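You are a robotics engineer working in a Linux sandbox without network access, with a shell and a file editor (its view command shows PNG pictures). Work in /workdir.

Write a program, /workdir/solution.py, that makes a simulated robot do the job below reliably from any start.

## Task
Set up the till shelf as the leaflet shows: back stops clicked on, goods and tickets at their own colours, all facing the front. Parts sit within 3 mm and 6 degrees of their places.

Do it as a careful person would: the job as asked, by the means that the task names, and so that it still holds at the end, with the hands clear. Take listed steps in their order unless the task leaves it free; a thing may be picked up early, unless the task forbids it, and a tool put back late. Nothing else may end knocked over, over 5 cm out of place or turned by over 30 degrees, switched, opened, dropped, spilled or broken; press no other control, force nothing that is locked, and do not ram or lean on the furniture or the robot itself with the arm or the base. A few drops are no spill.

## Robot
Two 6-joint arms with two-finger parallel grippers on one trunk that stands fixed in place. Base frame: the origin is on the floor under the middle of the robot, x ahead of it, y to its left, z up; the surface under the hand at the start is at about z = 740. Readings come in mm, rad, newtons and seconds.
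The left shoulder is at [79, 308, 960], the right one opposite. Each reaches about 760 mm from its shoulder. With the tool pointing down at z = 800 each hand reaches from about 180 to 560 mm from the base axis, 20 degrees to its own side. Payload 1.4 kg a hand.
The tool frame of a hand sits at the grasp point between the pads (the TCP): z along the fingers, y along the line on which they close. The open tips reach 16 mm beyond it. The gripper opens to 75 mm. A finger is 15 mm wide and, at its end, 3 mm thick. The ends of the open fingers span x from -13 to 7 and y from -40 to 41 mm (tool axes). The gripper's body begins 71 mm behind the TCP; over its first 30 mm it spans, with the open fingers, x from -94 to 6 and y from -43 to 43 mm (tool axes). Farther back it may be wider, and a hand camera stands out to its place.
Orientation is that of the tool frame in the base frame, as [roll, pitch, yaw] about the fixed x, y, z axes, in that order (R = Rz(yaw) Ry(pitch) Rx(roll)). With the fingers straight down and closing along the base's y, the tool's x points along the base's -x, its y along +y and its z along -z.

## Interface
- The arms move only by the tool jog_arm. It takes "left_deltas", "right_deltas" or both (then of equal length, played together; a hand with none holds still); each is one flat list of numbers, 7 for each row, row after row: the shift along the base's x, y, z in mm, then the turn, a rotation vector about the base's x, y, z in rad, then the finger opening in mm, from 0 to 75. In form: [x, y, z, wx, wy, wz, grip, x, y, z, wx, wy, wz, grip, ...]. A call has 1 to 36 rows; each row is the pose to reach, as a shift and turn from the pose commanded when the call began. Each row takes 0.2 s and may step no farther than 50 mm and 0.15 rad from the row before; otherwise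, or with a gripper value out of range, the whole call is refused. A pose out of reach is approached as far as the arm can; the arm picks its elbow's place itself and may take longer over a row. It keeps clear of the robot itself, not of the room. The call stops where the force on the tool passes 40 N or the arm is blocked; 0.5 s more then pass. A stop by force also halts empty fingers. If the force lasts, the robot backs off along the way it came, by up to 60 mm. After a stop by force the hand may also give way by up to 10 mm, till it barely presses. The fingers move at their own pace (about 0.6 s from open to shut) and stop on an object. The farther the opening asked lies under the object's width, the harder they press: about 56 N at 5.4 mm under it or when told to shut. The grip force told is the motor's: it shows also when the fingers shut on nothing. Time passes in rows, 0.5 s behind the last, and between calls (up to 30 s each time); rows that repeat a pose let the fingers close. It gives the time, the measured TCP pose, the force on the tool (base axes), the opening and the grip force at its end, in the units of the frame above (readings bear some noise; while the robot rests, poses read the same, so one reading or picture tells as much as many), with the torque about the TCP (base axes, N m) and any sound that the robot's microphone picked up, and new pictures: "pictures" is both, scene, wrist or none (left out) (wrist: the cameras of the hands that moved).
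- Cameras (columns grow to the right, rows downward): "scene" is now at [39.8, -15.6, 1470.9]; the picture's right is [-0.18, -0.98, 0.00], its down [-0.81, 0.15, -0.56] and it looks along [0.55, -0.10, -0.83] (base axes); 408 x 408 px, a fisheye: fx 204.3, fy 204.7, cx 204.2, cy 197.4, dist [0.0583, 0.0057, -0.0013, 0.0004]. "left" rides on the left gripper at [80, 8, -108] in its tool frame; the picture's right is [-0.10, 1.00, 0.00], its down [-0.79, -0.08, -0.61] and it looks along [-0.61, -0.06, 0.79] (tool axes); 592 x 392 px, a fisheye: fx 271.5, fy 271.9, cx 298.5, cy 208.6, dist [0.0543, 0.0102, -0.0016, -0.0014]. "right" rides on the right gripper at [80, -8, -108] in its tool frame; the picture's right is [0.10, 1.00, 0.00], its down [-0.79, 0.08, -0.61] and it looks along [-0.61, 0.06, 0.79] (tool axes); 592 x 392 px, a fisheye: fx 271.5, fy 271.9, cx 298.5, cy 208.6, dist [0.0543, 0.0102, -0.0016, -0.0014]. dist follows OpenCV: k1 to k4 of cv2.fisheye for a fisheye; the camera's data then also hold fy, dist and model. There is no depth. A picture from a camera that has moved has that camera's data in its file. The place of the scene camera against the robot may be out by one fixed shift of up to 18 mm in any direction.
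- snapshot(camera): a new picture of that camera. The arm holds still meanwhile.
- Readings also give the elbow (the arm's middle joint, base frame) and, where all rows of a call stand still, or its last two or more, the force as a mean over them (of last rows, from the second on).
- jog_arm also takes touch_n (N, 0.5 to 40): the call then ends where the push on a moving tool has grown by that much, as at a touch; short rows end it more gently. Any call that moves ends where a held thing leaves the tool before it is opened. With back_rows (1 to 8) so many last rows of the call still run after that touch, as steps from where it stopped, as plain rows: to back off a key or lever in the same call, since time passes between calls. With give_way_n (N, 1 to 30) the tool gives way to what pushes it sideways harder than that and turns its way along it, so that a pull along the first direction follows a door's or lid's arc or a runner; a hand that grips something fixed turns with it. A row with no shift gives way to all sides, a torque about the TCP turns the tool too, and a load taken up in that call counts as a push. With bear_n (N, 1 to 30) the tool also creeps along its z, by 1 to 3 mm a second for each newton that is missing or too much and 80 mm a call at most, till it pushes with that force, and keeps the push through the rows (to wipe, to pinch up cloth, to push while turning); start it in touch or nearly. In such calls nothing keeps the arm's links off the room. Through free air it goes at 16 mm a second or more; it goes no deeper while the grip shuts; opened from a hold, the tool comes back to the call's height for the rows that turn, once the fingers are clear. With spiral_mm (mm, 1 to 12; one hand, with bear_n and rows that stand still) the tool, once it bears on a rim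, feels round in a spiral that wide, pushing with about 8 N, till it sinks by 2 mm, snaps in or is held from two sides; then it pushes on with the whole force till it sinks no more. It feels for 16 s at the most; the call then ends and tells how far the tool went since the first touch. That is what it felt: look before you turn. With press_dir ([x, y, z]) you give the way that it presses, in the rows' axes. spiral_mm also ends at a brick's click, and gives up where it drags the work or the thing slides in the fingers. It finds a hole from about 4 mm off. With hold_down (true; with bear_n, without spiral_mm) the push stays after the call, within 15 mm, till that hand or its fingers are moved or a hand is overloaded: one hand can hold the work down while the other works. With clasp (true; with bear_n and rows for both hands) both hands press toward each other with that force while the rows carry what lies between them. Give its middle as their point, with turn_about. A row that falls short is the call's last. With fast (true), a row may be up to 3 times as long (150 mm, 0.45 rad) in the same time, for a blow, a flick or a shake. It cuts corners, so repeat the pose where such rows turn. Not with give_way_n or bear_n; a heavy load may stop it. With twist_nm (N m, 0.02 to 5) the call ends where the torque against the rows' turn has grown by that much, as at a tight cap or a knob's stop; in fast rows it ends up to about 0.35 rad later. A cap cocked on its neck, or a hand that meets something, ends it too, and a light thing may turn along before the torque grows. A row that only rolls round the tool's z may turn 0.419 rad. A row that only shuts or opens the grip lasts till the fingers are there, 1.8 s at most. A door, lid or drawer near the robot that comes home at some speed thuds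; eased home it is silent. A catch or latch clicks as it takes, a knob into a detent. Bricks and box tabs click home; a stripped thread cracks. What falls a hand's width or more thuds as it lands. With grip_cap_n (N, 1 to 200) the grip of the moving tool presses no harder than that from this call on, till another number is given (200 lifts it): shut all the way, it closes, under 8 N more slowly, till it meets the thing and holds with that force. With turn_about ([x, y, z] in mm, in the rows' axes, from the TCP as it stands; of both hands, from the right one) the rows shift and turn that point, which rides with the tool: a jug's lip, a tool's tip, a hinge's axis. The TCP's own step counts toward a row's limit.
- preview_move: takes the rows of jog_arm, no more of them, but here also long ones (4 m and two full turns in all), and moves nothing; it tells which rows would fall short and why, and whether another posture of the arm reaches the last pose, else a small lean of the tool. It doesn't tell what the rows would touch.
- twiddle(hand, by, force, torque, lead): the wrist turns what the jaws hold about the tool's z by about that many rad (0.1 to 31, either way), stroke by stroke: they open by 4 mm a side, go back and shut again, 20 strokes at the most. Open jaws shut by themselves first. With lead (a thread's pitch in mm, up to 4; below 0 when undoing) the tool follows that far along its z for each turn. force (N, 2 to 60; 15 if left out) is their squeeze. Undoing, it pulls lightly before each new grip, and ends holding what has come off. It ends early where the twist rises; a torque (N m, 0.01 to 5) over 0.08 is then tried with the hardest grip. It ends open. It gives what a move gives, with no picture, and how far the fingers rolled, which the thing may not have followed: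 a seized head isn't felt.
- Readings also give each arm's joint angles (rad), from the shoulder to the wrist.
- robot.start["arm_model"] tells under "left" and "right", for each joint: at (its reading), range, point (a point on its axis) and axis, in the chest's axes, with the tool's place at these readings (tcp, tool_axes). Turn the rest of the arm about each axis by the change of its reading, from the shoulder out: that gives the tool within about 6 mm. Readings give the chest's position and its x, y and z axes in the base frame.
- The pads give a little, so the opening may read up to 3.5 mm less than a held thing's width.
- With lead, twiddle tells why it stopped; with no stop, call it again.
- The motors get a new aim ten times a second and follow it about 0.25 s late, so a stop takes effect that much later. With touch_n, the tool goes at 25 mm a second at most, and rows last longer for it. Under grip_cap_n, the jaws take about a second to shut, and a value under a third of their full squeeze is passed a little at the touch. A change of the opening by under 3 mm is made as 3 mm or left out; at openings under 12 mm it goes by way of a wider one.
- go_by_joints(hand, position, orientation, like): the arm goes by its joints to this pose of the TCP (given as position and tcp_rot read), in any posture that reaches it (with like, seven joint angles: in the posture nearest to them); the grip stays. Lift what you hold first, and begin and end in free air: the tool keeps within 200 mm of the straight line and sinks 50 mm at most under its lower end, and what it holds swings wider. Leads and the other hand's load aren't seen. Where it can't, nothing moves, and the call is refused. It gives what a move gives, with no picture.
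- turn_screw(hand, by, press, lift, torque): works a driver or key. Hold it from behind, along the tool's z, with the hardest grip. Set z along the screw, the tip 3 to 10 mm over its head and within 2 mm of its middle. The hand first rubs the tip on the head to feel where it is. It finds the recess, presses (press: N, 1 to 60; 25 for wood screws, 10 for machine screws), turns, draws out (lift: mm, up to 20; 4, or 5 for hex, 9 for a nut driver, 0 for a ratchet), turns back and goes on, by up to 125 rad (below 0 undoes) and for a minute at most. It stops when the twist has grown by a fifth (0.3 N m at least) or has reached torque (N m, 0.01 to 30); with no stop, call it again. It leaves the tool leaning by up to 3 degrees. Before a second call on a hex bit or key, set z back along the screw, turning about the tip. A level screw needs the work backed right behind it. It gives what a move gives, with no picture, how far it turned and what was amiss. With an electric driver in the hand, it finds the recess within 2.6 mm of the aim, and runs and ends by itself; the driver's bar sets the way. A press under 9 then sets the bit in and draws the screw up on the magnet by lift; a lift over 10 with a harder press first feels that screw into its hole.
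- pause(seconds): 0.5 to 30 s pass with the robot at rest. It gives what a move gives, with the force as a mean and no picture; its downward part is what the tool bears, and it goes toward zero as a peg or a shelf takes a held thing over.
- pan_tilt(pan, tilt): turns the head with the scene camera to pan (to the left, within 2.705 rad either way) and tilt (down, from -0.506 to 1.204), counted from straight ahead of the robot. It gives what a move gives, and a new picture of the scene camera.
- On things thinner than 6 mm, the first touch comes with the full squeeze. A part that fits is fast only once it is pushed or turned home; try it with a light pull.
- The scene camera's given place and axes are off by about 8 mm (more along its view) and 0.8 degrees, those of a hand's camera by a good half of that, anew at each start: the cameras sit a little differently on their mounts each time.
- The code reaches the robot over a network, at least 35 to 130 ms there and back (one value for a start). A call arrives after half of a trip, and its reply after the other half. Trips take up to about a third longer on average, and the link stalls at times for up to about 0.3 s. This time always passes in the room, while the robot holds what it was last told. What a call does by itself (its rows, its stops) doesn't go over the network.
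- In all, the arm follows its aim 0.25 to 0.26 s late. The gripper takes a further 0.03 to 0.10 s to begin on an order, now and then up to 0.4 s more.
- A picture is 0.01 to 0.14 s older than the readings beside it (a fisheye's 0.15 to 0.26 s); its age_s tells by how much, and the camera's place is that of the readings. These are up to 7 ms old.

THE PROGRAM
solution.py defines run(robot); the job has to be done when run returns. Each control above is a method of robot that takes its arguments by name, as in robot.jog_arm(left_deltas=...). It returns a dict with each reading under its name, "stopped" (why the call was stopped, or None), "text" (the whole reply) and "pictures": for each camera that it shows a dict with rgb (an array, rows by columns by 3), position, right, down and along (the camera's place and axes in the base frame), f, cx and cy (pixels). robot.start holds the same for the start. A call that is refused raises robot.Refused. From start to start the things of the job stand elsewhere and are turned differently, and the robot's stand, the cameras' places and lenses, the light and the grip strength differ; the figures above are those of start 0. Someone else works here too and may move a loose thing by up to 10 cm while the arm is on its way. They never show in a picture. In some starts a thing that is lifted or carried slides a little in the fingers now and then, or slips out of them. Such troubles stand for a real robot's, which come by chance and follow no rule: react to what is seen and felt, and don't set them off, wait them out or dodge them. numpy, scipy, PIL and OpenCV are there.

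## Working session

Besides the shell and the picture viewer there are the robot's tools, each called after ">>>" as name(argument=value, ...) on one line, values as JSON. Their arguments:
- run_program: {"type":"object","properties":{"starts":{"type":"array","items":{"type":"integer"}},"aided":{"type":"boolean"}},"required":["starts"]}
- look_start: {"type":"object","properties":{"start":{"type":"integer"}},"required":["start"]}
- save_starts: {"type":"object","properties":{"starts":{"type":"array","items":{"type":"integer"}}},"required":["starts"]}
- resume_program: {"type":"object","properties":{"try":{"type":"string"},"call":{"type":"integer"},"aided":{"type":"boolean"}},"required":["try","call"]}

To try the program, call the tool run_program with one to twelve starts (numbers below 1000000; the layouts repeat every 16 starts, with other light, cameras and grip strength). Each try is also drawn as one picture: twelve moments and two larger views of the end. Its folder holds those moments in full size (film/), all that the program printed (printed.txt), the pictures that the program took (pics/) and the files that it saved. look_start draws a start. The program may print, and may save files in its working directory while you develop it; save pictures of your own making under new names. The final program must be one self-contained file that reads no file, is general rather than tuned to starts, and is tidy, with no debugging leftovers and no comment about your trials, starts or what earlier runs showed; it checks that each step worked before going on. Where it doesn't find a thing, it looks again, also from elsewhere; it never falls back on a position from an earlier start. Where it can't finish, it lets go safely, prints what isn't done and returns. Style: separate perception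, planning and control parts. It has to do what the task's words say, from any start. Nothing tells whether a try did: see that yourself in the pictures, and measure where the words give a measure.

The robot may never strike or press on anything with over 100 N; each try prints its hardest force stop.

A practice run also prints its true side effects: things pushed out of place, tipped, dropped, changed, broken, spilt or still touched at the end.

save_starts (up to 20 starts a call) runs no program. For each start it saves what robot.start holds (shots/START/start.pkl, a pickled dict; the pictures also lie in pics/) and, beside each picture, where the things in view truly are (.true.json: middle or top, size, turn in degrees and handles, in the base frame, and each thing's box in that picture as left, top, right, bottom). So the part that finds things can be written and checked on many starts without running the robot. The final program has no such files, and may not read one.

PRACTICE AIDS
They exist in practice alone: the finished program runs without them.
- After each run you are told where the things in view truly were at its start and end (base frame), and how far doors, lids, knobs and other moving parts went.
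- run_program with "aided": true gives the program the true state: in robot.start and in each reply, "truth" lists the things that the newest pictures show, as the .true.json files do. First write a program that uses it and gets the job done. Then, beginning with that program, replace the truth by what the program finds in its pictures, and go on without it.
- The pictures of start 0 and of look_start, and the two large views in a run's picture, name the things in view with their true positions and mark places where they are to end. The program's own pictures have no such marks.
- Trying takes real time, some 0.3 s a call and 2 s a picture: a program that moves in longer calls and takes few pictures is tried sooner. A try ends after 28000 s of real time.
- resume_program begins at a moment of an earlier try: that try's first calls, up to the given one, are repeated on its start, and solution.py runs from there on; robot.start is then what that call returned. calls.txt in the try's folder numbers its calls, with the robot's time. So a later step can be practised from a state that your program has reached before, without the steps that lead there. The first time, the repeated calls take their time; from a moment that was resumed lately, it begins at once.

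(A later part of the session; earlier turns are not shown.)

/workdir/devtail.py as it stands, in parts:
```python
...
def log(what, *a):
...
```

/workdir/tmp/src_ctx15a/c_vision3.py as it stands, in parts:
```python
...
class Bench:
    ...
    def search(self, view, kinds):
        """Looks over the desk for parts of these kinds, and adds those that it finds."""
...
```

```bash
cd /workdir && for s in 144 145 146 147 148 149 150 151 152 153 154 155; do echo $s clicks $(grep -c -i click runs/037_start$s/log.txt); done; grep -n "PLAN\|OFF" runs/037_start155/log.txt | grep -i ticket | cut -c1-200
```

```text
144 clicks 0
145 clicks 0
146 clicks 0
147 clicks 0
148 clicks 0
149 clicks 0
150 clicks 0
151 clicks 0
152 clicks 0
153 clicks 0
154 clicks 0
155 clicks 0
1000: 519  674.2 PLAN blue ticket [456.0 223.0 748.0] yaw 0 -> blue ticket [440.0 -45.0] yaw 0 left tilt 38 yaw 0 cost 27.6
1006: 522  683.6 PLAN blue ticket [456.0 223.0 748.0] yaw 0 -> blue ticket [440.0 -45.0] yaw 0 left tilt 38 yaw 0 cost 21.6
1024: 532  697.6 OFF lined blue ticket [ 1.7 -2.2 18.7] [ 0.7 -0.7  0.2] 
1026: 533  699.9 OFF plunged blue ticket [-1.4  0.8 -0.4] [1.6 0.3 0.2] 
1028: 534  699.9 OFF seen blue ticket [-0.4  0.5  0.8] [ 1.7 -0.4  0.2] 
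1030: 535  699.9 OFF seated blue ticket [-0.2  0.5  0.8] [ 1.6 -0.5  0.2] 
1034: 538  704.6 OFF left blue ticket [-0.5 -0.0  0.0] [ 0.0  5.4 -0.0] 
1036: 538  704.6 PLAN blue ticket [440.0 -45.0 748.0] yaw 0 -> blue ticket [440.0 -45.0] yaw 0 left tilt 43 yaw 0 cost 35.9
1040: 540  706.8 PLAN blue ticket [440.0 -45.0 748.0] yaw 0 -> blue ticket [440.0 -45.0] yaw 0 left tilt 43 yaw 0 cost 36.8
1063: 553  722.9 OFF lined blue ticket [ 1.3 -2.6 19.4] [-0.1 -1.6  0.4] 
1065: 554  725.2 OFF plunged blue ticket [-0.8  1.0  2.4] [ 1.0 -0.8  0.4] 
1067: 555  725.2 OFF seen blue ticket [0.0 0.6 3.5] [ 1.0 -1.8  0.4] 
1070: 557  727.4 OFF seated blue ticket [0.6 0.1 0.7] [ 0.1 -1.4  0.1] 
1074: 560  731.2 OFF left blue ticket [0.3 0.0 0.0] [ 0.0 -4.2 -0.1] 
1076: 560  731.2 PLAN blue ticket [440.0 -45.0 748.0] yaw 0 -> blue ticket [440.0 -45.0] yaw 0 left tilt 38 yaw 0 cost 21.6
1080: 562  733.4 PLAN blue ticket [440.0 -45.0 748.0] yaw 0 -> blue ticket [440.0 -45.0] yaw 0 left tilt 38 yaw 0 cost 21.6
1102: 574  747.4 OFF lined blue ticket [ 0.5 -0.8 15.0] [-0.6 -0.3 -0.4] 
1104: 575  749.5 OFF plunged blue ticket [-0.6  1.2  3.9] [ 0.0  0.0 -0.3] 
1106: 576  749.5 OFF seen blue ticket [-0.4  0.5  5.3] [-0.1  1.1 -0.3] 
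1109: 578  751.6 OFF seated blue ticket [0.4 0.4 0.3] [-0.1  0.3 -0.1] 
1113: 581  755.3 OFF left blue ticket [0.5 0.4 0.0] [-0.0 -5.5 -0.2] 
1115: 581  755.3 PLAN blue ticket [441.0 -44.0 748.0] yaw 0 -> blue ticket [440.0 -45.0] yaw 0 left tilt 38 yaw 0 cost 21.6
1119: 583  757.9 PLAN blue ticket [441.0 -45.0 748.0] yaw 0 -> blue ticket [440.0 -45.0] yaw 0 left tilt 38 yaw 0 cost 21.6
1134: 592  769.9 OFF lined blue ticket [ 0.8 -0.8 16.3] [0.0 1.0 0.0] 
1136: 593  772.2 OFF plunged blue ticket [-1.4  0.6  2.5] [0.6 1.7 0.0] 
1138: 594  772.2 OFF seen blue ticket [-0.3  0.2  3.5] [ 0.5  1.3 -0.0] 
1141: 596  774.4 OFF seated blue ticket [-0.3 -0.5  1.3] [ 0.1  1.2 -0.1] 
1145: 599  778.3 OFF left blue ticket [-0.5 -0.2  0.0] [ 0.1  5.7 -0.1] 
1147: 599  778.3 PLAN green ticket [516.0 223.0 748.0] yaw 0 -> green ticket [ 440.0 -122.0] yaw 0 left tilt 38 yaw 0 cost 21.6
1151: 601  782.9 PLAN green ticket [516.0 223.0 748.0] yaw 0 -> green ticket [ 440.0 -122.0] yaw 0 left tilt 38 yaw 0 cost 21.6
1175: 614  801.7 OFF lined green ticket [ 0.6 -0.4 15.2] [-0.5 -0.0  0.1] 
1177: 615  804.0 OFF plunged green ticket [-0.1  0.7  2.0] [0.0 0.4 0.1] 
1179: 616  804.0 OFF seen green ticket [0.1 0.5 3.0] [0.1 0.4 0.2] 
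1182: 618  806.1 OFF seated green ticket [0.4 0.4 0.1] [-0.2 -0.2  0.1] 
1186: 621  810.0 OFF left green ticket [-0.3  0.5  0.0] [ 0.0  3.0 -0.1] 
1188: 621  810.0 PLAN green ticket [ 440.0 -121.0  748.0] yaw 0 -> green ticket [ 440.0 -122.0] yaw 0 left tilt 43 yaw 0 cost 32.3
1192: 623  812.3 PLAN green ticket [ 440.0 -121.0  748.0] yaw 0 -> green ticket [ 440.0 -122.0] yaw 0 left tilt 43 yaw 0 cost 31.4
1212: 634  825.1 OFF lined green ticket [ 1.4 -2.1 18.2] [-0.5 -1.7 -0.3] 
1214: 635  827.3 OFF plunged green ticket [-0.8  1.7  0.4] [ 0.6 -1.0 -0.2] 
1216: 636  827.3 OFF seen green ticket [-0.0  0.6  1.4] [ 0.4 -1.7 -0.2] 
1218: 637  827.3 OFF seated green ticket [0.0 0.5 1.4] [ 0.4 -1.7 -0.2] 
1222: 640  831.9 OFF left green ticket [-0.0  0.3 -0.0] [-0.0 -0.3 -0.1] 
1223: 640  831.9 PLAN pink ticket [576.0 223.0 748.0] yaw 0 -> pink ticket [440.0  25.0] yaw 0 left tilt 38 yaw 0 cost 21.6
1227: 642  837.9 PLAN pink ticket [577.0 223.0 748.0] yaw 0 -> pink ticket [440.0  25.0] yaw 0 left tilt 38 yaw 0 cost 21.6
1248: 654  855.4 OFF lined pink ticket [ 1.5 -1.6 16.9] [-0.1 -0.1 -0.1] 
1250: 655  857.7 OFF plunged pink ticket [-1.2  0.3  6.5] [ 0.6  0.6 -0.0] 
1252: 656  857.7 OFF seen pink ticket [-0.5  0.2  7.5] [0.4 0.5 0.1] 
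1255: 658  860.0 OFF seated pink ticket [-0.5 -0.3  3.4] [0.1 0.1 0.0] 
1259: 661  863.9 OFF left pink ticket [ 0.1 -0.2  0.0] [ 0.1 -2.4 -0.2] 
1260: 661  863.9 PLAN blue ticket [440.0 -45.0 748.0] yaw -0 -> blue ticket [440.0 -45.0] yaw 0 left tilt 43 yaw 0 cost 37.2
1264: 663  866.8 PLAN blue ticket [440.0 -45.0 748.0] yaw 0 -> blue ticket [440.0 -45.0] yaw 0 left tilt 43 yaw 0 cost 34.9
1284: 674  880.3 OFF lined blue ticket [ 1.4 -1.8 17.1] [-0.6 -0.6 -0.2] 
1286: 675  882.6 OFF plunged blue ticket [-0.7  0.3  2.2] [ 0.1  0.1 -0.2] 
1288: 676  882.6 OFF seen blue ticket [-0.1  0.4  3.3] [ 0.1  0.4 -0.0] 
1291: 678  884.8 OFF seated blue ticket [0.2 0.4 1.4] [-0.2  0.1 -0.0] 
1295: 681  888.6 OFF left blue ticket [-0.1  0.5  0.0] [ 0.0  1.4 -0.2] 
1299: 684  921.8 OFF left pink ticket [ 0.0 -0.2  0.0] [ 0.1 -0.8 -0.2] 
1303: 686  924.9 OFF left green ticket [-0.0  0.2  0.0] [-0.0 -0.1 -0.1] 
1307: 688  927.8 OFF left blue ticket [-0.1  0.4 -0.0] [ 0.0  0.9 -0.1] 
```

```bash
cd /workdir && cat src/f_control.py && grep -n -i "ticket" src/[a-e]*.py | cut -c1-170
```

```text
# ======================================================================================
# Control: soft joints with friction
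# ======================================================================================

STIFFNESS = np.array([80.0, 80.0, 80.0, 10.0, 10.0, 10.0]) * 1000
# By how much a joint's aim leads it: to bear the arm, at rest, and on top of that while it slides.
SAG = np.array([0.0, -3.8, -3.0, -1.2, 0.0, 0.0]) / 1000
REST_LEAD = SAG + np.array([2.0, 0.0, 0.0, 0.0, 4.0, 4.0]) / 1000
FRICTION = np.array([7.0, 1.6, 9.8, 12.3, 14.0, 13.0]) / 1000
FRICTION_BY_LEVER = np.array([0.0, 0.051, 0.022, 0.045, 0.0, 0.0]) / 1000
# A pulse of two rows moves a joint once its lead is so many times the friction.
PULSE_THRESHOLD = np.array([1.7, 1.41, 1.28, 1.14, 1.17, 1.12])
PULSE_GAIN = np.array([0.6, 1.1, 1.05, 0.78, 0.62, 0.61])
PULSE_SCATTER = np.array([2.2, 6.5, 5.0, 3.0, 1.6, 1.7]) / 1000
KICK, PLUNGE_STEP, LIGHT_TOUCH = 0.018, 0.03, 1.0
SHAKE = np.array([(0, 0, 0, 1, 0, 0), (0, 0, 0, 0, 1, 0), (0, 0, 0, -1, 0, 0), (0, 0, 0, 0, -1, 0)] * 2)
JOINTS = np.arange(6)
JOINT_SETS = [list(chosen) for size in range(1, 7) for chosen in itertools.combinations(JOINTS, size)]
# Paces in mm for each row.
TRAVEL_PACE, NEAR_PACE, CREEP_PACE, PACE_CHANGE = 42.0, 16.0, 3.0, 11.0


class Setback(Exception):
    """A step did not work."""


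class Impasse(Setback):
    """A step cannot work as things stand."""


def rows_along(arm, joints, paces):
    """Joint angles for each row along a line through these, speeding up and slowing down gently."""
    tools = [arm.tool(angles) for angles in joints]
    lengths = np.maximum([distance_between(a, b) for a, b in zip(tools, tools[1:])],
                         np.maximum(200 * np.abs(np.diff(joints, axis=0)).max(1), 1e-3))
    marks = np.r_[0, np.cumsum(lengths)]
    gone = np.linspace(0, marks[-1], int(marks[-1] / 2) + 3)
    limit = np.array(paces, float)[np.clip(np.searchsorted(marks, gone) - 1, 0, len(paces) - 1)]
    headings = unit(np.diff(np.array(tools)[:, :3, 3], axis=0))
    straightness = np.r_[-1, np.sum(headings[1:] * headings[:-1], 1), -1]
    for mark, share in zip(marks, (0.5 + straightness / 2) ** 2):
        corner = np.argmin(np.abs(gone - mark))
        limit[corner] = min(limit[corner], CREEP_PACE + share * TRAVEL_PACE)
    limit = np.sqrt((limit ** 2 + 2 * PACE_CHANGE * np.abs(gone[:, None] - gone)).min(1))
    times = np.r_[0, np.cumsum(2 * np.diff(gone) / (limit[1:] + limit[:-1]))]
    gone = np.interp(np.linspace(0, times[-1], int(np.ceil(times[-1])) + 1), times, gone)
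    return np.array([np.interp(gone, marks, column) for column in np.transpose(joints)]).T


class Arm:
    """Moves one arm by aims for its joints that make up for their friction and for the load."""

    def __init__(self, robot, side):
        self.robot, self.side = robot, side
        picture = Picture(robot.start['pictures'][side])
        self.model = ArmModel(side, measure_mount(picture, side, robot.start[side + '_opening']))
        self.sliding_trim, self.pulse_trim = np.zeros((2, 6)), np.zeros((2, 6))
        self.joints = self.command = self.load = self.handle = self.grip = self.first_grip = None
        self.asked_opening, self.held_opening, self.weight = 75.0, 0.0, 0.0
        self.parked = self.heard_click = self.command_in_doubt = False
        self._read(robot.start)

    def _read(self, reply):
        sign = SIGN[self.side]
        self.read_tool = pose(reply[self.side + '_position'],
                              Rotation.from_euler('xyz', reply[self.side + '_tcp_rot']).as_matrix())
        angles = np.delete(reply[self.side + '_joint angles'], 2) - [0, 0, 0, 0, np.pi / 2, 0]
        joints = (angles * [-sign, 1, 1, 1, sign, -sign] + joints_for(self.side, self.read_tool, np.inf)[0]) / 2
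        if self.joints is not None:
            self.model.wander(joints - self.joints)
        self.joints, self.opening = joints, reply[self.side + '_opening']
        self.heard_click |= bool(re.search('heard:.*(snap|click)', reply['text']))
        if self.load:
            self.load.place = self.tool() @ self.grip

    def tool(self):
        return self.model.tool(self.joints)

    def balls(self):
        if self.load:
            return loaded_balls(self.load.kind, self.handle.width, self.grip)
        return hand_balls(round(self.asked_opening))

    def picture(self):
        return Picture(self.robot.snapshot(camera=self.side)['pictures'][self.side])

    def jump(self, joints):
        """Lets the robot take the arm to a posture through free air."""
        tool, sign = tool_at(self.side, joints), SIGN[self.side]
        like = np.insert(joints * [-sign, 1, 1, 1, sign, -sign] + [0, 0, 0, 0, np.pi / 2, 0], 2, 0)
        self._read(self.robot.go_by_joints(hand=self.side, position=tool[:3, 3].tolist(), like=like.tolist(),
                                           orientation=Rotation.from_matrix(tool[:3, :3]).as_euler('xyz').tolist()))
        self.command, self.command_in_doubt = tool, False

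    def _rows(self, tools):
        """The rows for these poses, with more between them where a step is too long even for a fast row."""
        rows = [np.zeros(6)]
        for tool in tools:
            step = difference(tool, self.command) - rows[-1]
            count = int(max(norm(step[:3]) / 140, norm(step[3:]) / 0.42)) + 1
            rows += list(np.linspace(rows[-1], rows[-1] + step, count + 1)[1:])
        steps = np.diff(rows, axis=0)
        fast = np.linalg.norm(steps[:, :3], axis=1).max() > 49 or np.linalg.norm(steps[:, 3:], axis=1).max() > 0.147
        return [float(value) for row in rows[1:] for value in (*row, self.asked_opening)], bool(fast)

    def _send(self, aims, fast=False):
        """Plays one row for each aim, in as few calls as keep each call well under half a turn."""
        self.parked = False
        waiting = [tool_at(self.side, np.clip(aim, JOINT_LOW - 0.095, JOINT_HIGH + 0.095)) for aim in aims]
        while waiting:
            tools = [waiting.pop(0)]
            while waiting and len(tools) < 33 and norm(difference(waiting[0], self.command)[3:]) < 2.3:
                tools.append(waiting.pop(0))
            rows, long_steps = self._rows(tools)
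            reply = self.robot.jog_arm(**{self.side + '_deltas': rows}, fast=fast or long_steps)
            self._read(reply)
            reset, fell_short = reply['stopped'] or 'now the measured' in reply['text'], 'out of reach' in reply['text']
            self.command = self.read_tool if reset or fell_short else tools[-1]
            self.command_in_doubt = not reset and (fell_short or self.command_in_doubt)
            log('send', self, aims, reply)  # dev
            if reply['stopped']:
                raise Setback(f'the {self.side} arm was stopped: {reply["stopped"]}')
            if fell_short:
                raise Setback(f'the {self.side} arm has fallen short')
            if self.load and not self.holds():
                raise Setback(f'the {self.load.name} has slipped out of the fingers')

    def _bearing(self, joints, upward):
        """The lead that gives an upward force at the held part."""
        if not upward:
            return np.zeros(6)
        point = apply(self.model.tool(joints) @ self.grip, self.load.model.centre)
        return upward * self.model.rates(joints, point)[2] / STIFFNESS

    def _friction(self, joints):
        """The lead that each joint's friction takes up. It grows with the hand's lever about the joint."""
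        tool, points, axes = linkage(self.side, joints)
        return FRICTION + FRICTION_BY_LEVER * np.abs(np.cross(axes, (tool[:3, 3] + points[5]) / 2 - points)[:, 2])

    def _sliding(self, joints, heading):
        """The aim that keeps the joints sliding, each in its heading of -1, 0 or 1, through this posture."""
        lead = SAG + heading * self._friction(joints) + self.sliding_trim[(heading > 0).astype(int), JOINTS]
        return joints + np.where(heading == 0, REST_LEAD, lead) + self._bearing(joints, self.weight)

    def _rest(self, joints):
        return self._sliding(joints, np.zeros(6))

    def follow(self, vias, paces):
        """Goes along straight lines in joint space through the vias."""
        joints = rows_along(self.model, [self.joints] + list(vias), paces)
        aims, heading, held = [], np.zeros(6, int), joints[0]
        for index in range(1, len(joints)):
            ahead = joints[min(index + 1, len(joints) - 1)] - held
            moving = np.abs(ahead) > 0.003
            heading = np.where(moving, np.sign(ahead), heading).astype(int)
            held = np.where(moving, joints[index], held)
            aims.append(self._sliding(joints[index], heading))
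        self._send(aims + [aims[-1], self._rest(joints[-1])])
        log('follow', self, joints, heading)  # dev
        if norm(self.model.tool(joints[-1])[:3, 3] - self.tool()[:3, 3]) > 25:
            self._send([self._rest(self.joints)], fast=True)
            raise Setback(f'the {self.side} arm is held up')
        slid = np.abs(joints[-1] - joints[max(len(joints) - 5, 0)]) > 0.015
        return np.where(slid, heading, 0), joints[-1] - self.joints

    def travel(self, vias):
        """Goes through free air, and learns from how far the joints fell short."""
        heading, short = self.follow(vias, [TRAVEL_PACE] * len(vias))
        self.sliding_trim[(heading > 0).astype(int), JOINTS] += 0.15 * np.clip(short, -0.015, 0.015) * (heading != 0)

    def slide(self, tools, pace=NEAR_PACE):
        """Moves the tool along straight lines through these poses."""
        vias, start = [], self.tool()
        for end in tools:
            shares = np.linspace(0, 1, int(distance_between(end, start) / 12) + 2)[1:]
            vias += [self.model.exactly(nudged(start, share * difference(end, start))) for share in shares]
            start = end
        self.follow(vias, [pace] * len(vias))

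    def pulse(self, change):
        """Moves joints by small angles with a short push, which their friction makes stick."""
        before, way = self.joints, (change > 0).astype(int)
        lead = SAG + np.sign(change) * PULSE_THRESHOLD * self._friction(before) + self.pulse_trim[way, JOINTS]
        lead = np.where(change == 0, REST_LEAD, lead + change / PULSE_GAIN)
        aim = before + lead + self._bearing(before, self.weight)
        self._send([aim, aim, self._rest(before + change)], fast=True)
        log('pulse', self, change, self.joints - before, lead)  # dev
        if np.abs(change).max() < 0.05:
            short = np.clip((before + change - self.joints) / PULSE_GAIN, -0.01, 0.01)
            self.pulse_trim[way, JOINTS] += 0.3 * short * (change != 0)
            self.pulse_trim = np.clip(self.pulse_trim, -0.012, 0.012)

    def miss(self, target, point, weights):
        """The weighted twist that is left to bring the tool to the target, at a point that rides with it."""
        twist = difference(target @ pose(point), self.tool() @ pose(point))
        return weights @ twist

    def settle(self, target, point, weights, tries=6):
        """Pulses the joints that help most till the weighted miss is under one. Tells whether anything moved."""
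        for attempt in range(tries):
            miss = self.miss(target, point, weights)
            log('settle', self, miss)  # dev
            if np.abs(miss).max() < 1:
                return attempt > 0
            rates = weights @ self.model.rates(self.joints, apply(self.tool(), point))
            sway, options = np.sum(rates ** 2, 0), []
            for chosen in JOINT_SETS:
                columns, change = rates[:, chosen], np.zeros(6)
                change[chosen] = np.linalg.solve(columns.T @ columns + np.diag(0.04 * sway[chosen]), columns.T @ miss)
                scatter = sway[chosen] @ (PULSE_SCATTER[chosen] ** 2 + 0.04 * change[chosen] ** 2)
                options.append((np.sum((miss - rates @ change) ** 2) + 0.5 * scatter, change))
            left, change = min(options, key=lambda option: option[0])
            if left > miss @ miss:
                return attempt > 0
            self.pulse(change)
        return True

    def plunge_way(self, point):
        """The shift of a point for each mm that the shoulder alone lowers it."""
        rates = self.model.rates(self.joints, point)[:3, 1]
        return rates / -rates[2]

    def plunge(self, point, depth, shake=False):
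        """Lowers a point by the shoulder alone, so that it goes a known way. A shaking wrist helps it past a rim."""
        shoulder_only = np.eye(6)[1] * np.sign(depth)
        angle = abs(depth / self.model.rates(self.joints, point)[2, 1])
        aim = self._sliding(self.joints + angle * shoulder_only, shoulder_only)
        ramp = [aim + lead * shoulder_only for lead in np.arange(KICK, -angle + KICK / 3, -PLUNGE_STEP)[::-1]]
        swings = SHAKE * (1.25 * self._friction(self.joints) + 0.01)
        before = self.joints  # dev
        self._send(ramp + list(aim + KICK / 2 * shoulder_only + swings) * shake + [aim, aim], fast=True)
        log('pulse', self, angle * shoulder_only, self.joints - before, aim - before)  # dev

    def press(self, force):
        """Pushes the held part straight down on what it rests on, then eases off to a light touch."""
        self.weight = 0.0
        pushes = list(np.linspace(0, force, int(force / 5) + 2)[1:])
        leads = [self._bearing(self.joints, -push) for push in pushes + [force] + pushes[-2::-2] + [LIGHT_TOUCH]]
        friction = self._friction(self.joints)
        aims = [self.joints + SAG + lead + np.clip(lead, -friction, friction) for lead in leads]
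        self._send(aims[:-1] + [self.joints + SAG + leads[-1]])

    def set_opening(self, opening, **options):
        """Moves the fingers while the arm stays where it is."""
        self.asked_opening = float(opening)
        rows = [0, 0, 0, 0, 0, 0, self.asked_opening]
        reply = self.robot.jog_arm(**{self.side + '_deltas': rows}, **options)
        self._read(reply)
        log('grip', self, reply)  # dev

    def take(self, part, handle):
        """Closes the fingers on a part, which lines it up with them."""
        self.set_opening(0, grip_cap_n=handle.squeeze)
        if not max(handle.width - 4.5, 1.0) < self.opening < handle.width + 2.5:
            self.set_opening(handle.opening)
            raise Setback(f'the fingers missed the {part.name}')
        closing = (inverse(part.place) @ self.tool())[:3, 1]
        yaw = np.arctan2(-closing[0], closing[1])
        part.hold = pose(handle.point, turn((yaw if handle.round else 90 * DEG * round(yaw / (90 * DEG))) * UP))
        hold = inverse(self.tool()) @ part.place @ part.hold
        hold[1, 3] = 0
        hold[:3, :3] = turn(np.cross(hold[:3, 1], (0, 1, 0))) @ hold[:3, :3]
        self.grip = self.first_grip = hold @ inverse(part.hold)
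        self.load, self.handle, self.weight = part, handle, part.kind.weight
        self.held_opening, self.heard_click = self.opening, False

    def holds(self):
        return self.load is not None and self.opening > max(self.held_opening - 4, 1.0)

    def let_go(self, opening):
        self.load, self.weight = None, 0.0
        self.set_opening(opening)
src/a_geometry.py:1:"""Sets up the till shelf: dividers, back stops, two rows of goods, price tickets.
src/b_models.py:21:TICKET_RACK_X, TICKET_RACK_Y = (-75.0, -15.0, 45.0), 275.0
src/b_models.py:53:    shapes += [block((x - 7, x + 7), (244, 306), (RACK_Z, 19)) for x in TICKET_RACK_X]
src/b_models.py:57:def ticket_model(colour):
src/b_models.py:95:TICKETS = {colour: ticket_model(colour) for colour in LANE_Y}
src/b_models2.py:63:TICKET_HANDLE = Handle((2.3, 0, 28), 48.0, (57, 66), 35, tilts=(38, 54), pad=(-5.4, 0, 16))
src/b_models2.py:64:TICKET_KINDS = {colour: Kind(COLOUR_NAMES[colour] + ' ticket', TICKETS[colour], [TICKET_HANDLE], 0.0,
src/b_models2.py:155:    tickets = [Goal(kind.name, kind, shelf @ pose((POCKET_X, LANE_Y[colour], POCKET_FLOOR_Z)), (-8, 0, 28),
src/b_models2.py:157:               for colour, kind in TICKET_KINDS.items()]
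src/b_models2.py:158:    return [dividers, stops, rear, front, tickets]
src/c_vision3.py:63:        slots = [place @ pose((x, TICKET_RACK_Y, RACK_Z)) for x in TICKET_RACK_X]
src/c_vision3.py:66:        colours = max(itertools.permutations(TICKET_KINDS),
src/c_vision3.py:68:        self.parts += [Part(TICKET_KINDS[colour], slot, SPREAD_RACKED) for colour, slot in zip(colours, slots)]
```

```bash
cd /workdir && cat > tmp/t40.py <<'E'
import re,sys,glob
for d in sorted(glob.glob('runs/%s_start*'%sys.argv[1])):
    L=open(d+'/log.txt').read().split('\n')
    last=None; out=[]
    for l in L:
        m=re.search(r'OFF (seated|left) (\w+) ticket \[(.*?)\] \[(.*?)\]',l)
        if not m: continue
        p=[float(x) for x in m[3].split()]; r=[float(x) for x in m[4].split()]
        if m[1]=='seated': last=(m[2],p,r)
        elif last and last[0]==m[2]:
            out.append('%s x%.1f z%.1f p%.1f>%.1f x%.1f'%(m[2][0],last[1][0],last[1][2],last[2][1],r[1],p[0])); last=None
        else: out.append('(%s %.1f)'%(m[2][0],r[1]))
    print(d[-3:],' | '.join(out))
E
python tmp/t40.py 037
```

```text
144 b x0.7 z-0.1 p-0.4>-6.0 x0.5 | b x-0.3 z1.3 p0.8>4.4 x-0.4 | b x-0.3 z1.5 p0.7>5.3 x-0.5 | b x0.2 z0.2 p-1.6>-0.9 x0.0 | g x0.2 z0.7 p-0.3>0.4 x-0.1 | p x-0.8 z1.9 p0.6>5.2 x-0.5 | p x0.4 z0.7 p-1.4>3.0 x-0.3 | p x0.3 z0.2 p-3.0>-3.6 x0.2 | p x-0.4 z0.9 p-1.5>-1.6 x0.1 | (p -2.5) | p x0.3 z0.0 p0.0>2.4 x-0.2 | p x0.2 z1.0 p-1.5>-5.8 x0.5 | p x0.7 z-0.0 p-0.2>-4.0 x0.3 | p x-0.7 z3.7 p1.0>-3.9 x0.3 | p x0.0 z6.8 p1.2>-0.7 x0.1 | (p -2.0) | (g 0.1) | (b -2.0)
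145 b x-0.5 z2.0 p1.0>-1.1 x0.1 | g x-0.5 z0.8 p-0.2>0.5 x-0.1 | p x0.2 z0.7 p0.1>-0.5 x0.0 | (p -0.8) | (g -1.0) | (b -1.4)
146 b x0.7 z0.8 p0.4>0.6 x-0.0 | g x0.1 z1.3 p0.3>6.2 x-0.6 | g x1.1 z-0.1 p-1.9>0.8 x-0.1 | p x0.6 z-0.2 p-0.0>-5.8 x0.4 | p x0.1 z0.0 p1.0>1.7 x-0.2 | (p 1.5) | (g 0.5) | (b -0.7)
147 b x0.1 z-0.0 p0.3>1.0 x-0.1 | g x0.4 z-0.3 p-0.1>1.1 x-0.1 | p x-0.1 z0.0 p0.2>-0.5 x-0.0 | (p -2.0) | (g 1.2) | (b -0.3)
148 b x-0.4 z1.0 p-0.2>-0.7 x-0.0 | g x-0.3 z-0.0 p0.4>4.2 x-0.4 | g x0.1 z1.0 p-1.4>1.1 x-0.1 | p x-0.8 z1.4 p-0.1>-0.9 x0.0 | (p -4.8) | p x-0.0 z0.1 p1.2>2.3 x-0.2 | (p -0.4) | (g 0.3) | (b -1.3)
149 b x0.1 z-0.1 p-0.4>-4.0 x0.3 | b x-0.0 z-0.0 p1.5>3.4 x-0.4 | b x0.2 z-0.1 p-0.2>-5.9 x0.5 | b x0.2 z-0.1 p1.3>1.7 x-0.1 | g x-0.3 z0.4 p0.0>1.0 x-0.1 | p x0.2 z1.3 p0.2>0.3 x-0.1 | (p -0.9) | (g 0.7) | (b -0.5)
150 b x0.0 z0.0 p0.0>0.1 x-0.0 | g x0.6 z-0.0 p0.2>-5.6 x0.4 | g x-0.2 z0.2 p1.4>5.8 x-0.5 | g x0.4 z1.6 p-0.1>3.0 x-0.3 | g x0.3 z1.3 p-1.5>-2.8 x0.1 | p x0.1 z1.3 p0.3>-0.4 x-0.0 | g x0.4 z0.9 p-0.3>0.1 x-0.0 | (p -1.7) | (g 0.3) | (b -0.5)
151 b x-0.6 z1.3 p0.1>-2.3 x0.2 | g x-0.8 z0.1 p1.0>4.7 x-0.5 | g x0.1 z0.1 p-1.2>-5.3 x0.4 | g x-0.1 z0.7 p0.1>0.7 x-0.1 | p x-0.4 z0.4 p0.2>-0.6 x0.0 | (p -1.1) | (g 0.9) | (b -1.2)
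152 b x0.5 z1.3 p-0.2>0.4 x-0.1 | g x0.4 z-0.2 p-0.1>0.6 x-0.1 | p x0.3 z0.1 p0.0>0.0 x-0.0 | (p 0.0) | (g 0.1) | (b -0.4)
153 b x0.3 z0.0 p0.2>-5.8 x0.5 | b x-0.8 z1.2 p2.2>5.9 x-0.6 | b x0.6 z-0.1 p-0.3>0.9 x-0.1 | g x-0.3 z1.5 p0.6>0.0 x-0.1 | p x-0.9 z1.5 p0.7>4.7 x-0.4 | p x-0.1 z1.2 p-1.5>-1.8 x0.1 | (p -2.1) | (g -0.8) | (b -0.4)
154 b x-0.1 z0.2 p0.1>-2.5 x0.2 | b x-0.7 z1.3 p1.7>0.6 x-0.1 | g x-0.3 z0.1 p0.0>-5.3 x0.4 | g x-0.5 z0.3 p1.5>-3.8 x0.2 | g x-0.2 z3.7 p2.7>5.1 x-0.5 | g x-0.2 z-0.0 p1.4>0.5 x-0.1 | p x-0.8 z-0.1 p0.0>-0.3 x-0.1 | (p 0.7) | (g 0.1) | (b -0.6)
155 b x-0.2 z0.8 p-0.5>5.4 x-0.5 | b x0.6 z0.7 p-1.4>-4.2 x0.3 | b x0.4 z0.3 p0.3>-5.5 x0.5 | b x-0.3 z1.3 p1.2>5.7 x-0.5 | g x0.4 z0.1 p-0.2>3.0 x-0.3 | g x0.0 z1.4 p-1.7>-0.3 x-0.0 | p x-0.5 z3.4 p0.1>-2.4 x0.1 | b x0.2 z1.4 p0.1>1.4 x-0.1 | (p -0.8) | (g -0.1) | (b 0.9)
```

```bash
cd /workdir && for s in 144 145 146 147 148 149 150 151 152 153 154 155; do echo $s $(grep -c -i "heard" runs/037_start$s/log.txt) $(grep -i "heard" runs/037_start$s/log.txt | sed 's/.*heard/heard/' | cut -c1-40 | sort | uniq -c | tr '\n' ' '); done; grep -h "OFF left back stop" runs/037_start*/log.txt | cut -c12-100 | head -40; ls runs/037_start144 runs/037_start144/film
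```

```text
144 3 3 heard: snap']
145 3 3 heard: snap']
146 3 3 heard: snap']
147 3 3 heard: snap']
148 3 3 heard: snap']
149 3 3 heard: snap']
150 3 3 heard: snap']
151 3 3 heard: snap']
152 3 3 heard: snap']
153 3 3 heard: snap']
154 3 3 heard: snap']
155 3 3 heard: snap']
 OFF left back stop of the green lane [ 0.4  0.0 -0.0] [ 0.0 -0.0 -0.6] 
 OFF left back stop of the blue lane [ 0.1 -0.1 -0.0] [-0.0 -0.0  0.2] 
 OFF left back stop of the pink lane [-0.0 -0.1 -0.0] [ 0.0 -0.0  0.0] 
 OFF left back stop of the green lane [ 0.6 -0.0 -0.0] [-0.0 -0.0  0.9] 
 OFF left back stop of the pink lane [ 0.2 -0.2 -0.0] [ 0.0 -0.0 -0.5] 
 OFF left back stop of the blue lane [ 0.3  0.0 -0.0] [-0.0 -0.0 -0.3] 
 OFF left back stop of the green lane [0.4 0.1 0.0] [-0.0 -0.0 -0.8] 
 OFF left back stop of the blue lane [-0.0  0.3 -0.0] [-0.0 -0.0 -1.2] 
 OFF left back stop of the pink lane [ 0.1 -0.2 -0.0] [-0.0 -0.0  0.3] 
 OFF left back stop of the green lane [ 0.3 -0.1  0.0] [-0.0 -0.0  0.2] 
 OFF left back stop of the blue lane [ 0.3 -0.1 -0.0] [-0.0  0.0 -0.8] 
 OFF left back stop of the pink lane [ 0.1 -0.0 -0.0] [-0.0 -0.0 -0.3] 
 OFF left back stop of the green lane [0.6 0.0 0.0] [-0.0 -0.0  1.1] 
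 OFF left back stop of the blue lane [ 0.3 -0.1 -0.0] [-0.0 -0.0  0.5] 
 OFF left back stop of the pink lane [-0.2 -0.0 -0.0] [-0.0 -0.0 -0.6] 
 OFF left back stop of the green lane [ 0.3 -0.2 -0.0] [-0.0 -0.0  0.3] 
 OFF left back stop of the blue lane [ 0.1 -0.0 -0.0] [-0.0 -0.0  0.4] 
 OFF left back stop of the pink lane [ 0.1 -0.1 -0.0] [-0.0 -0.0 -0.1] 
 OFF left back stop of the green lane [ 0.3 -0.2 -0.0] [-0.0 -0.0 -0.2] 
 OFF left back stop of the blue lane [ 0.3  0.1 -0.0] [-0.0  0.0 -0.6] 
 OFF left back stop of the pink lane [-0.2 -0.1 -0.0] [ 0.0 -0.0  0.6] 
 OFF left back stop of the green lane [0.5 0.0 0.0] [-0.0 -0.0  0.7] 
 OFF left back stop of the blue lane [ 0.1  0.0 -0.0] [-0.0 -0.0 -0.4] 
 OFF left back stop of the pink lane [0.3 0.2 0.0] [-0.0  0.0 -1.5] 
 OFF left back stop of the green lane [ 0.5  0.1 -0.0] [ 0.0 -0.0  0.2] 
 OFF left back stop of the blue lane [ 0.1 -0.0  0.0] [-0.0 -0.0 -1.4] 
 OFF left back stop of the pink lane [ 0.0 -0.1 -0.0] [-0.0 -0.0 -1.0] 
 OFF left back stop of the green lane [0.5 0.1 0.0] [-0.0  0.0  0.7] 
 OFF left back stop of the blue lane [ 0.3 -0.2  0.0] [-0.0  0.0  0.7] 
 OFF left back stop of the pink lane [ 0.0 -0.1 -0.0] [-0.0 -0.0 -0.5] 
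 OFF left back stop of the green lane [0.6 0.2 0.0] [-0.0 -0.0 -0.8] 
 OFF left back stop of the blue lane [ 0.1 -0.0 -0.0] [-0.0 -0.0 -0.3] 
 OFF left back stop of the pink lane [-0.2 -0.1 -0.0] [-0.0 -0.0 -0.3] 
 OFF left back stop of the green lane [0.4 0.0 0.0] [-0.0  0.0 -0.1] 
 OFF left back stop of the blue lane [0.2 0.0 0.0] [0.0 0.0 0.2] 
 OFF left back stop of the pink lane [ 0.1 -0.2 -0.0] [ 0.0 -0.0 -0.2] 
runs/037_start144:
calls.txt
film
film.png
log.pkl
log.txt
pics
printed.txt
solution.py

runs/037_start144/film:
00_0s.png
01_31s.png
02_82s.png
03_128s.png
04_182s.png
05_255s.png
06_393s.png
07_540s.png
08_670s.png
09_802s.png
10_991s.png
11_1154s.png
```

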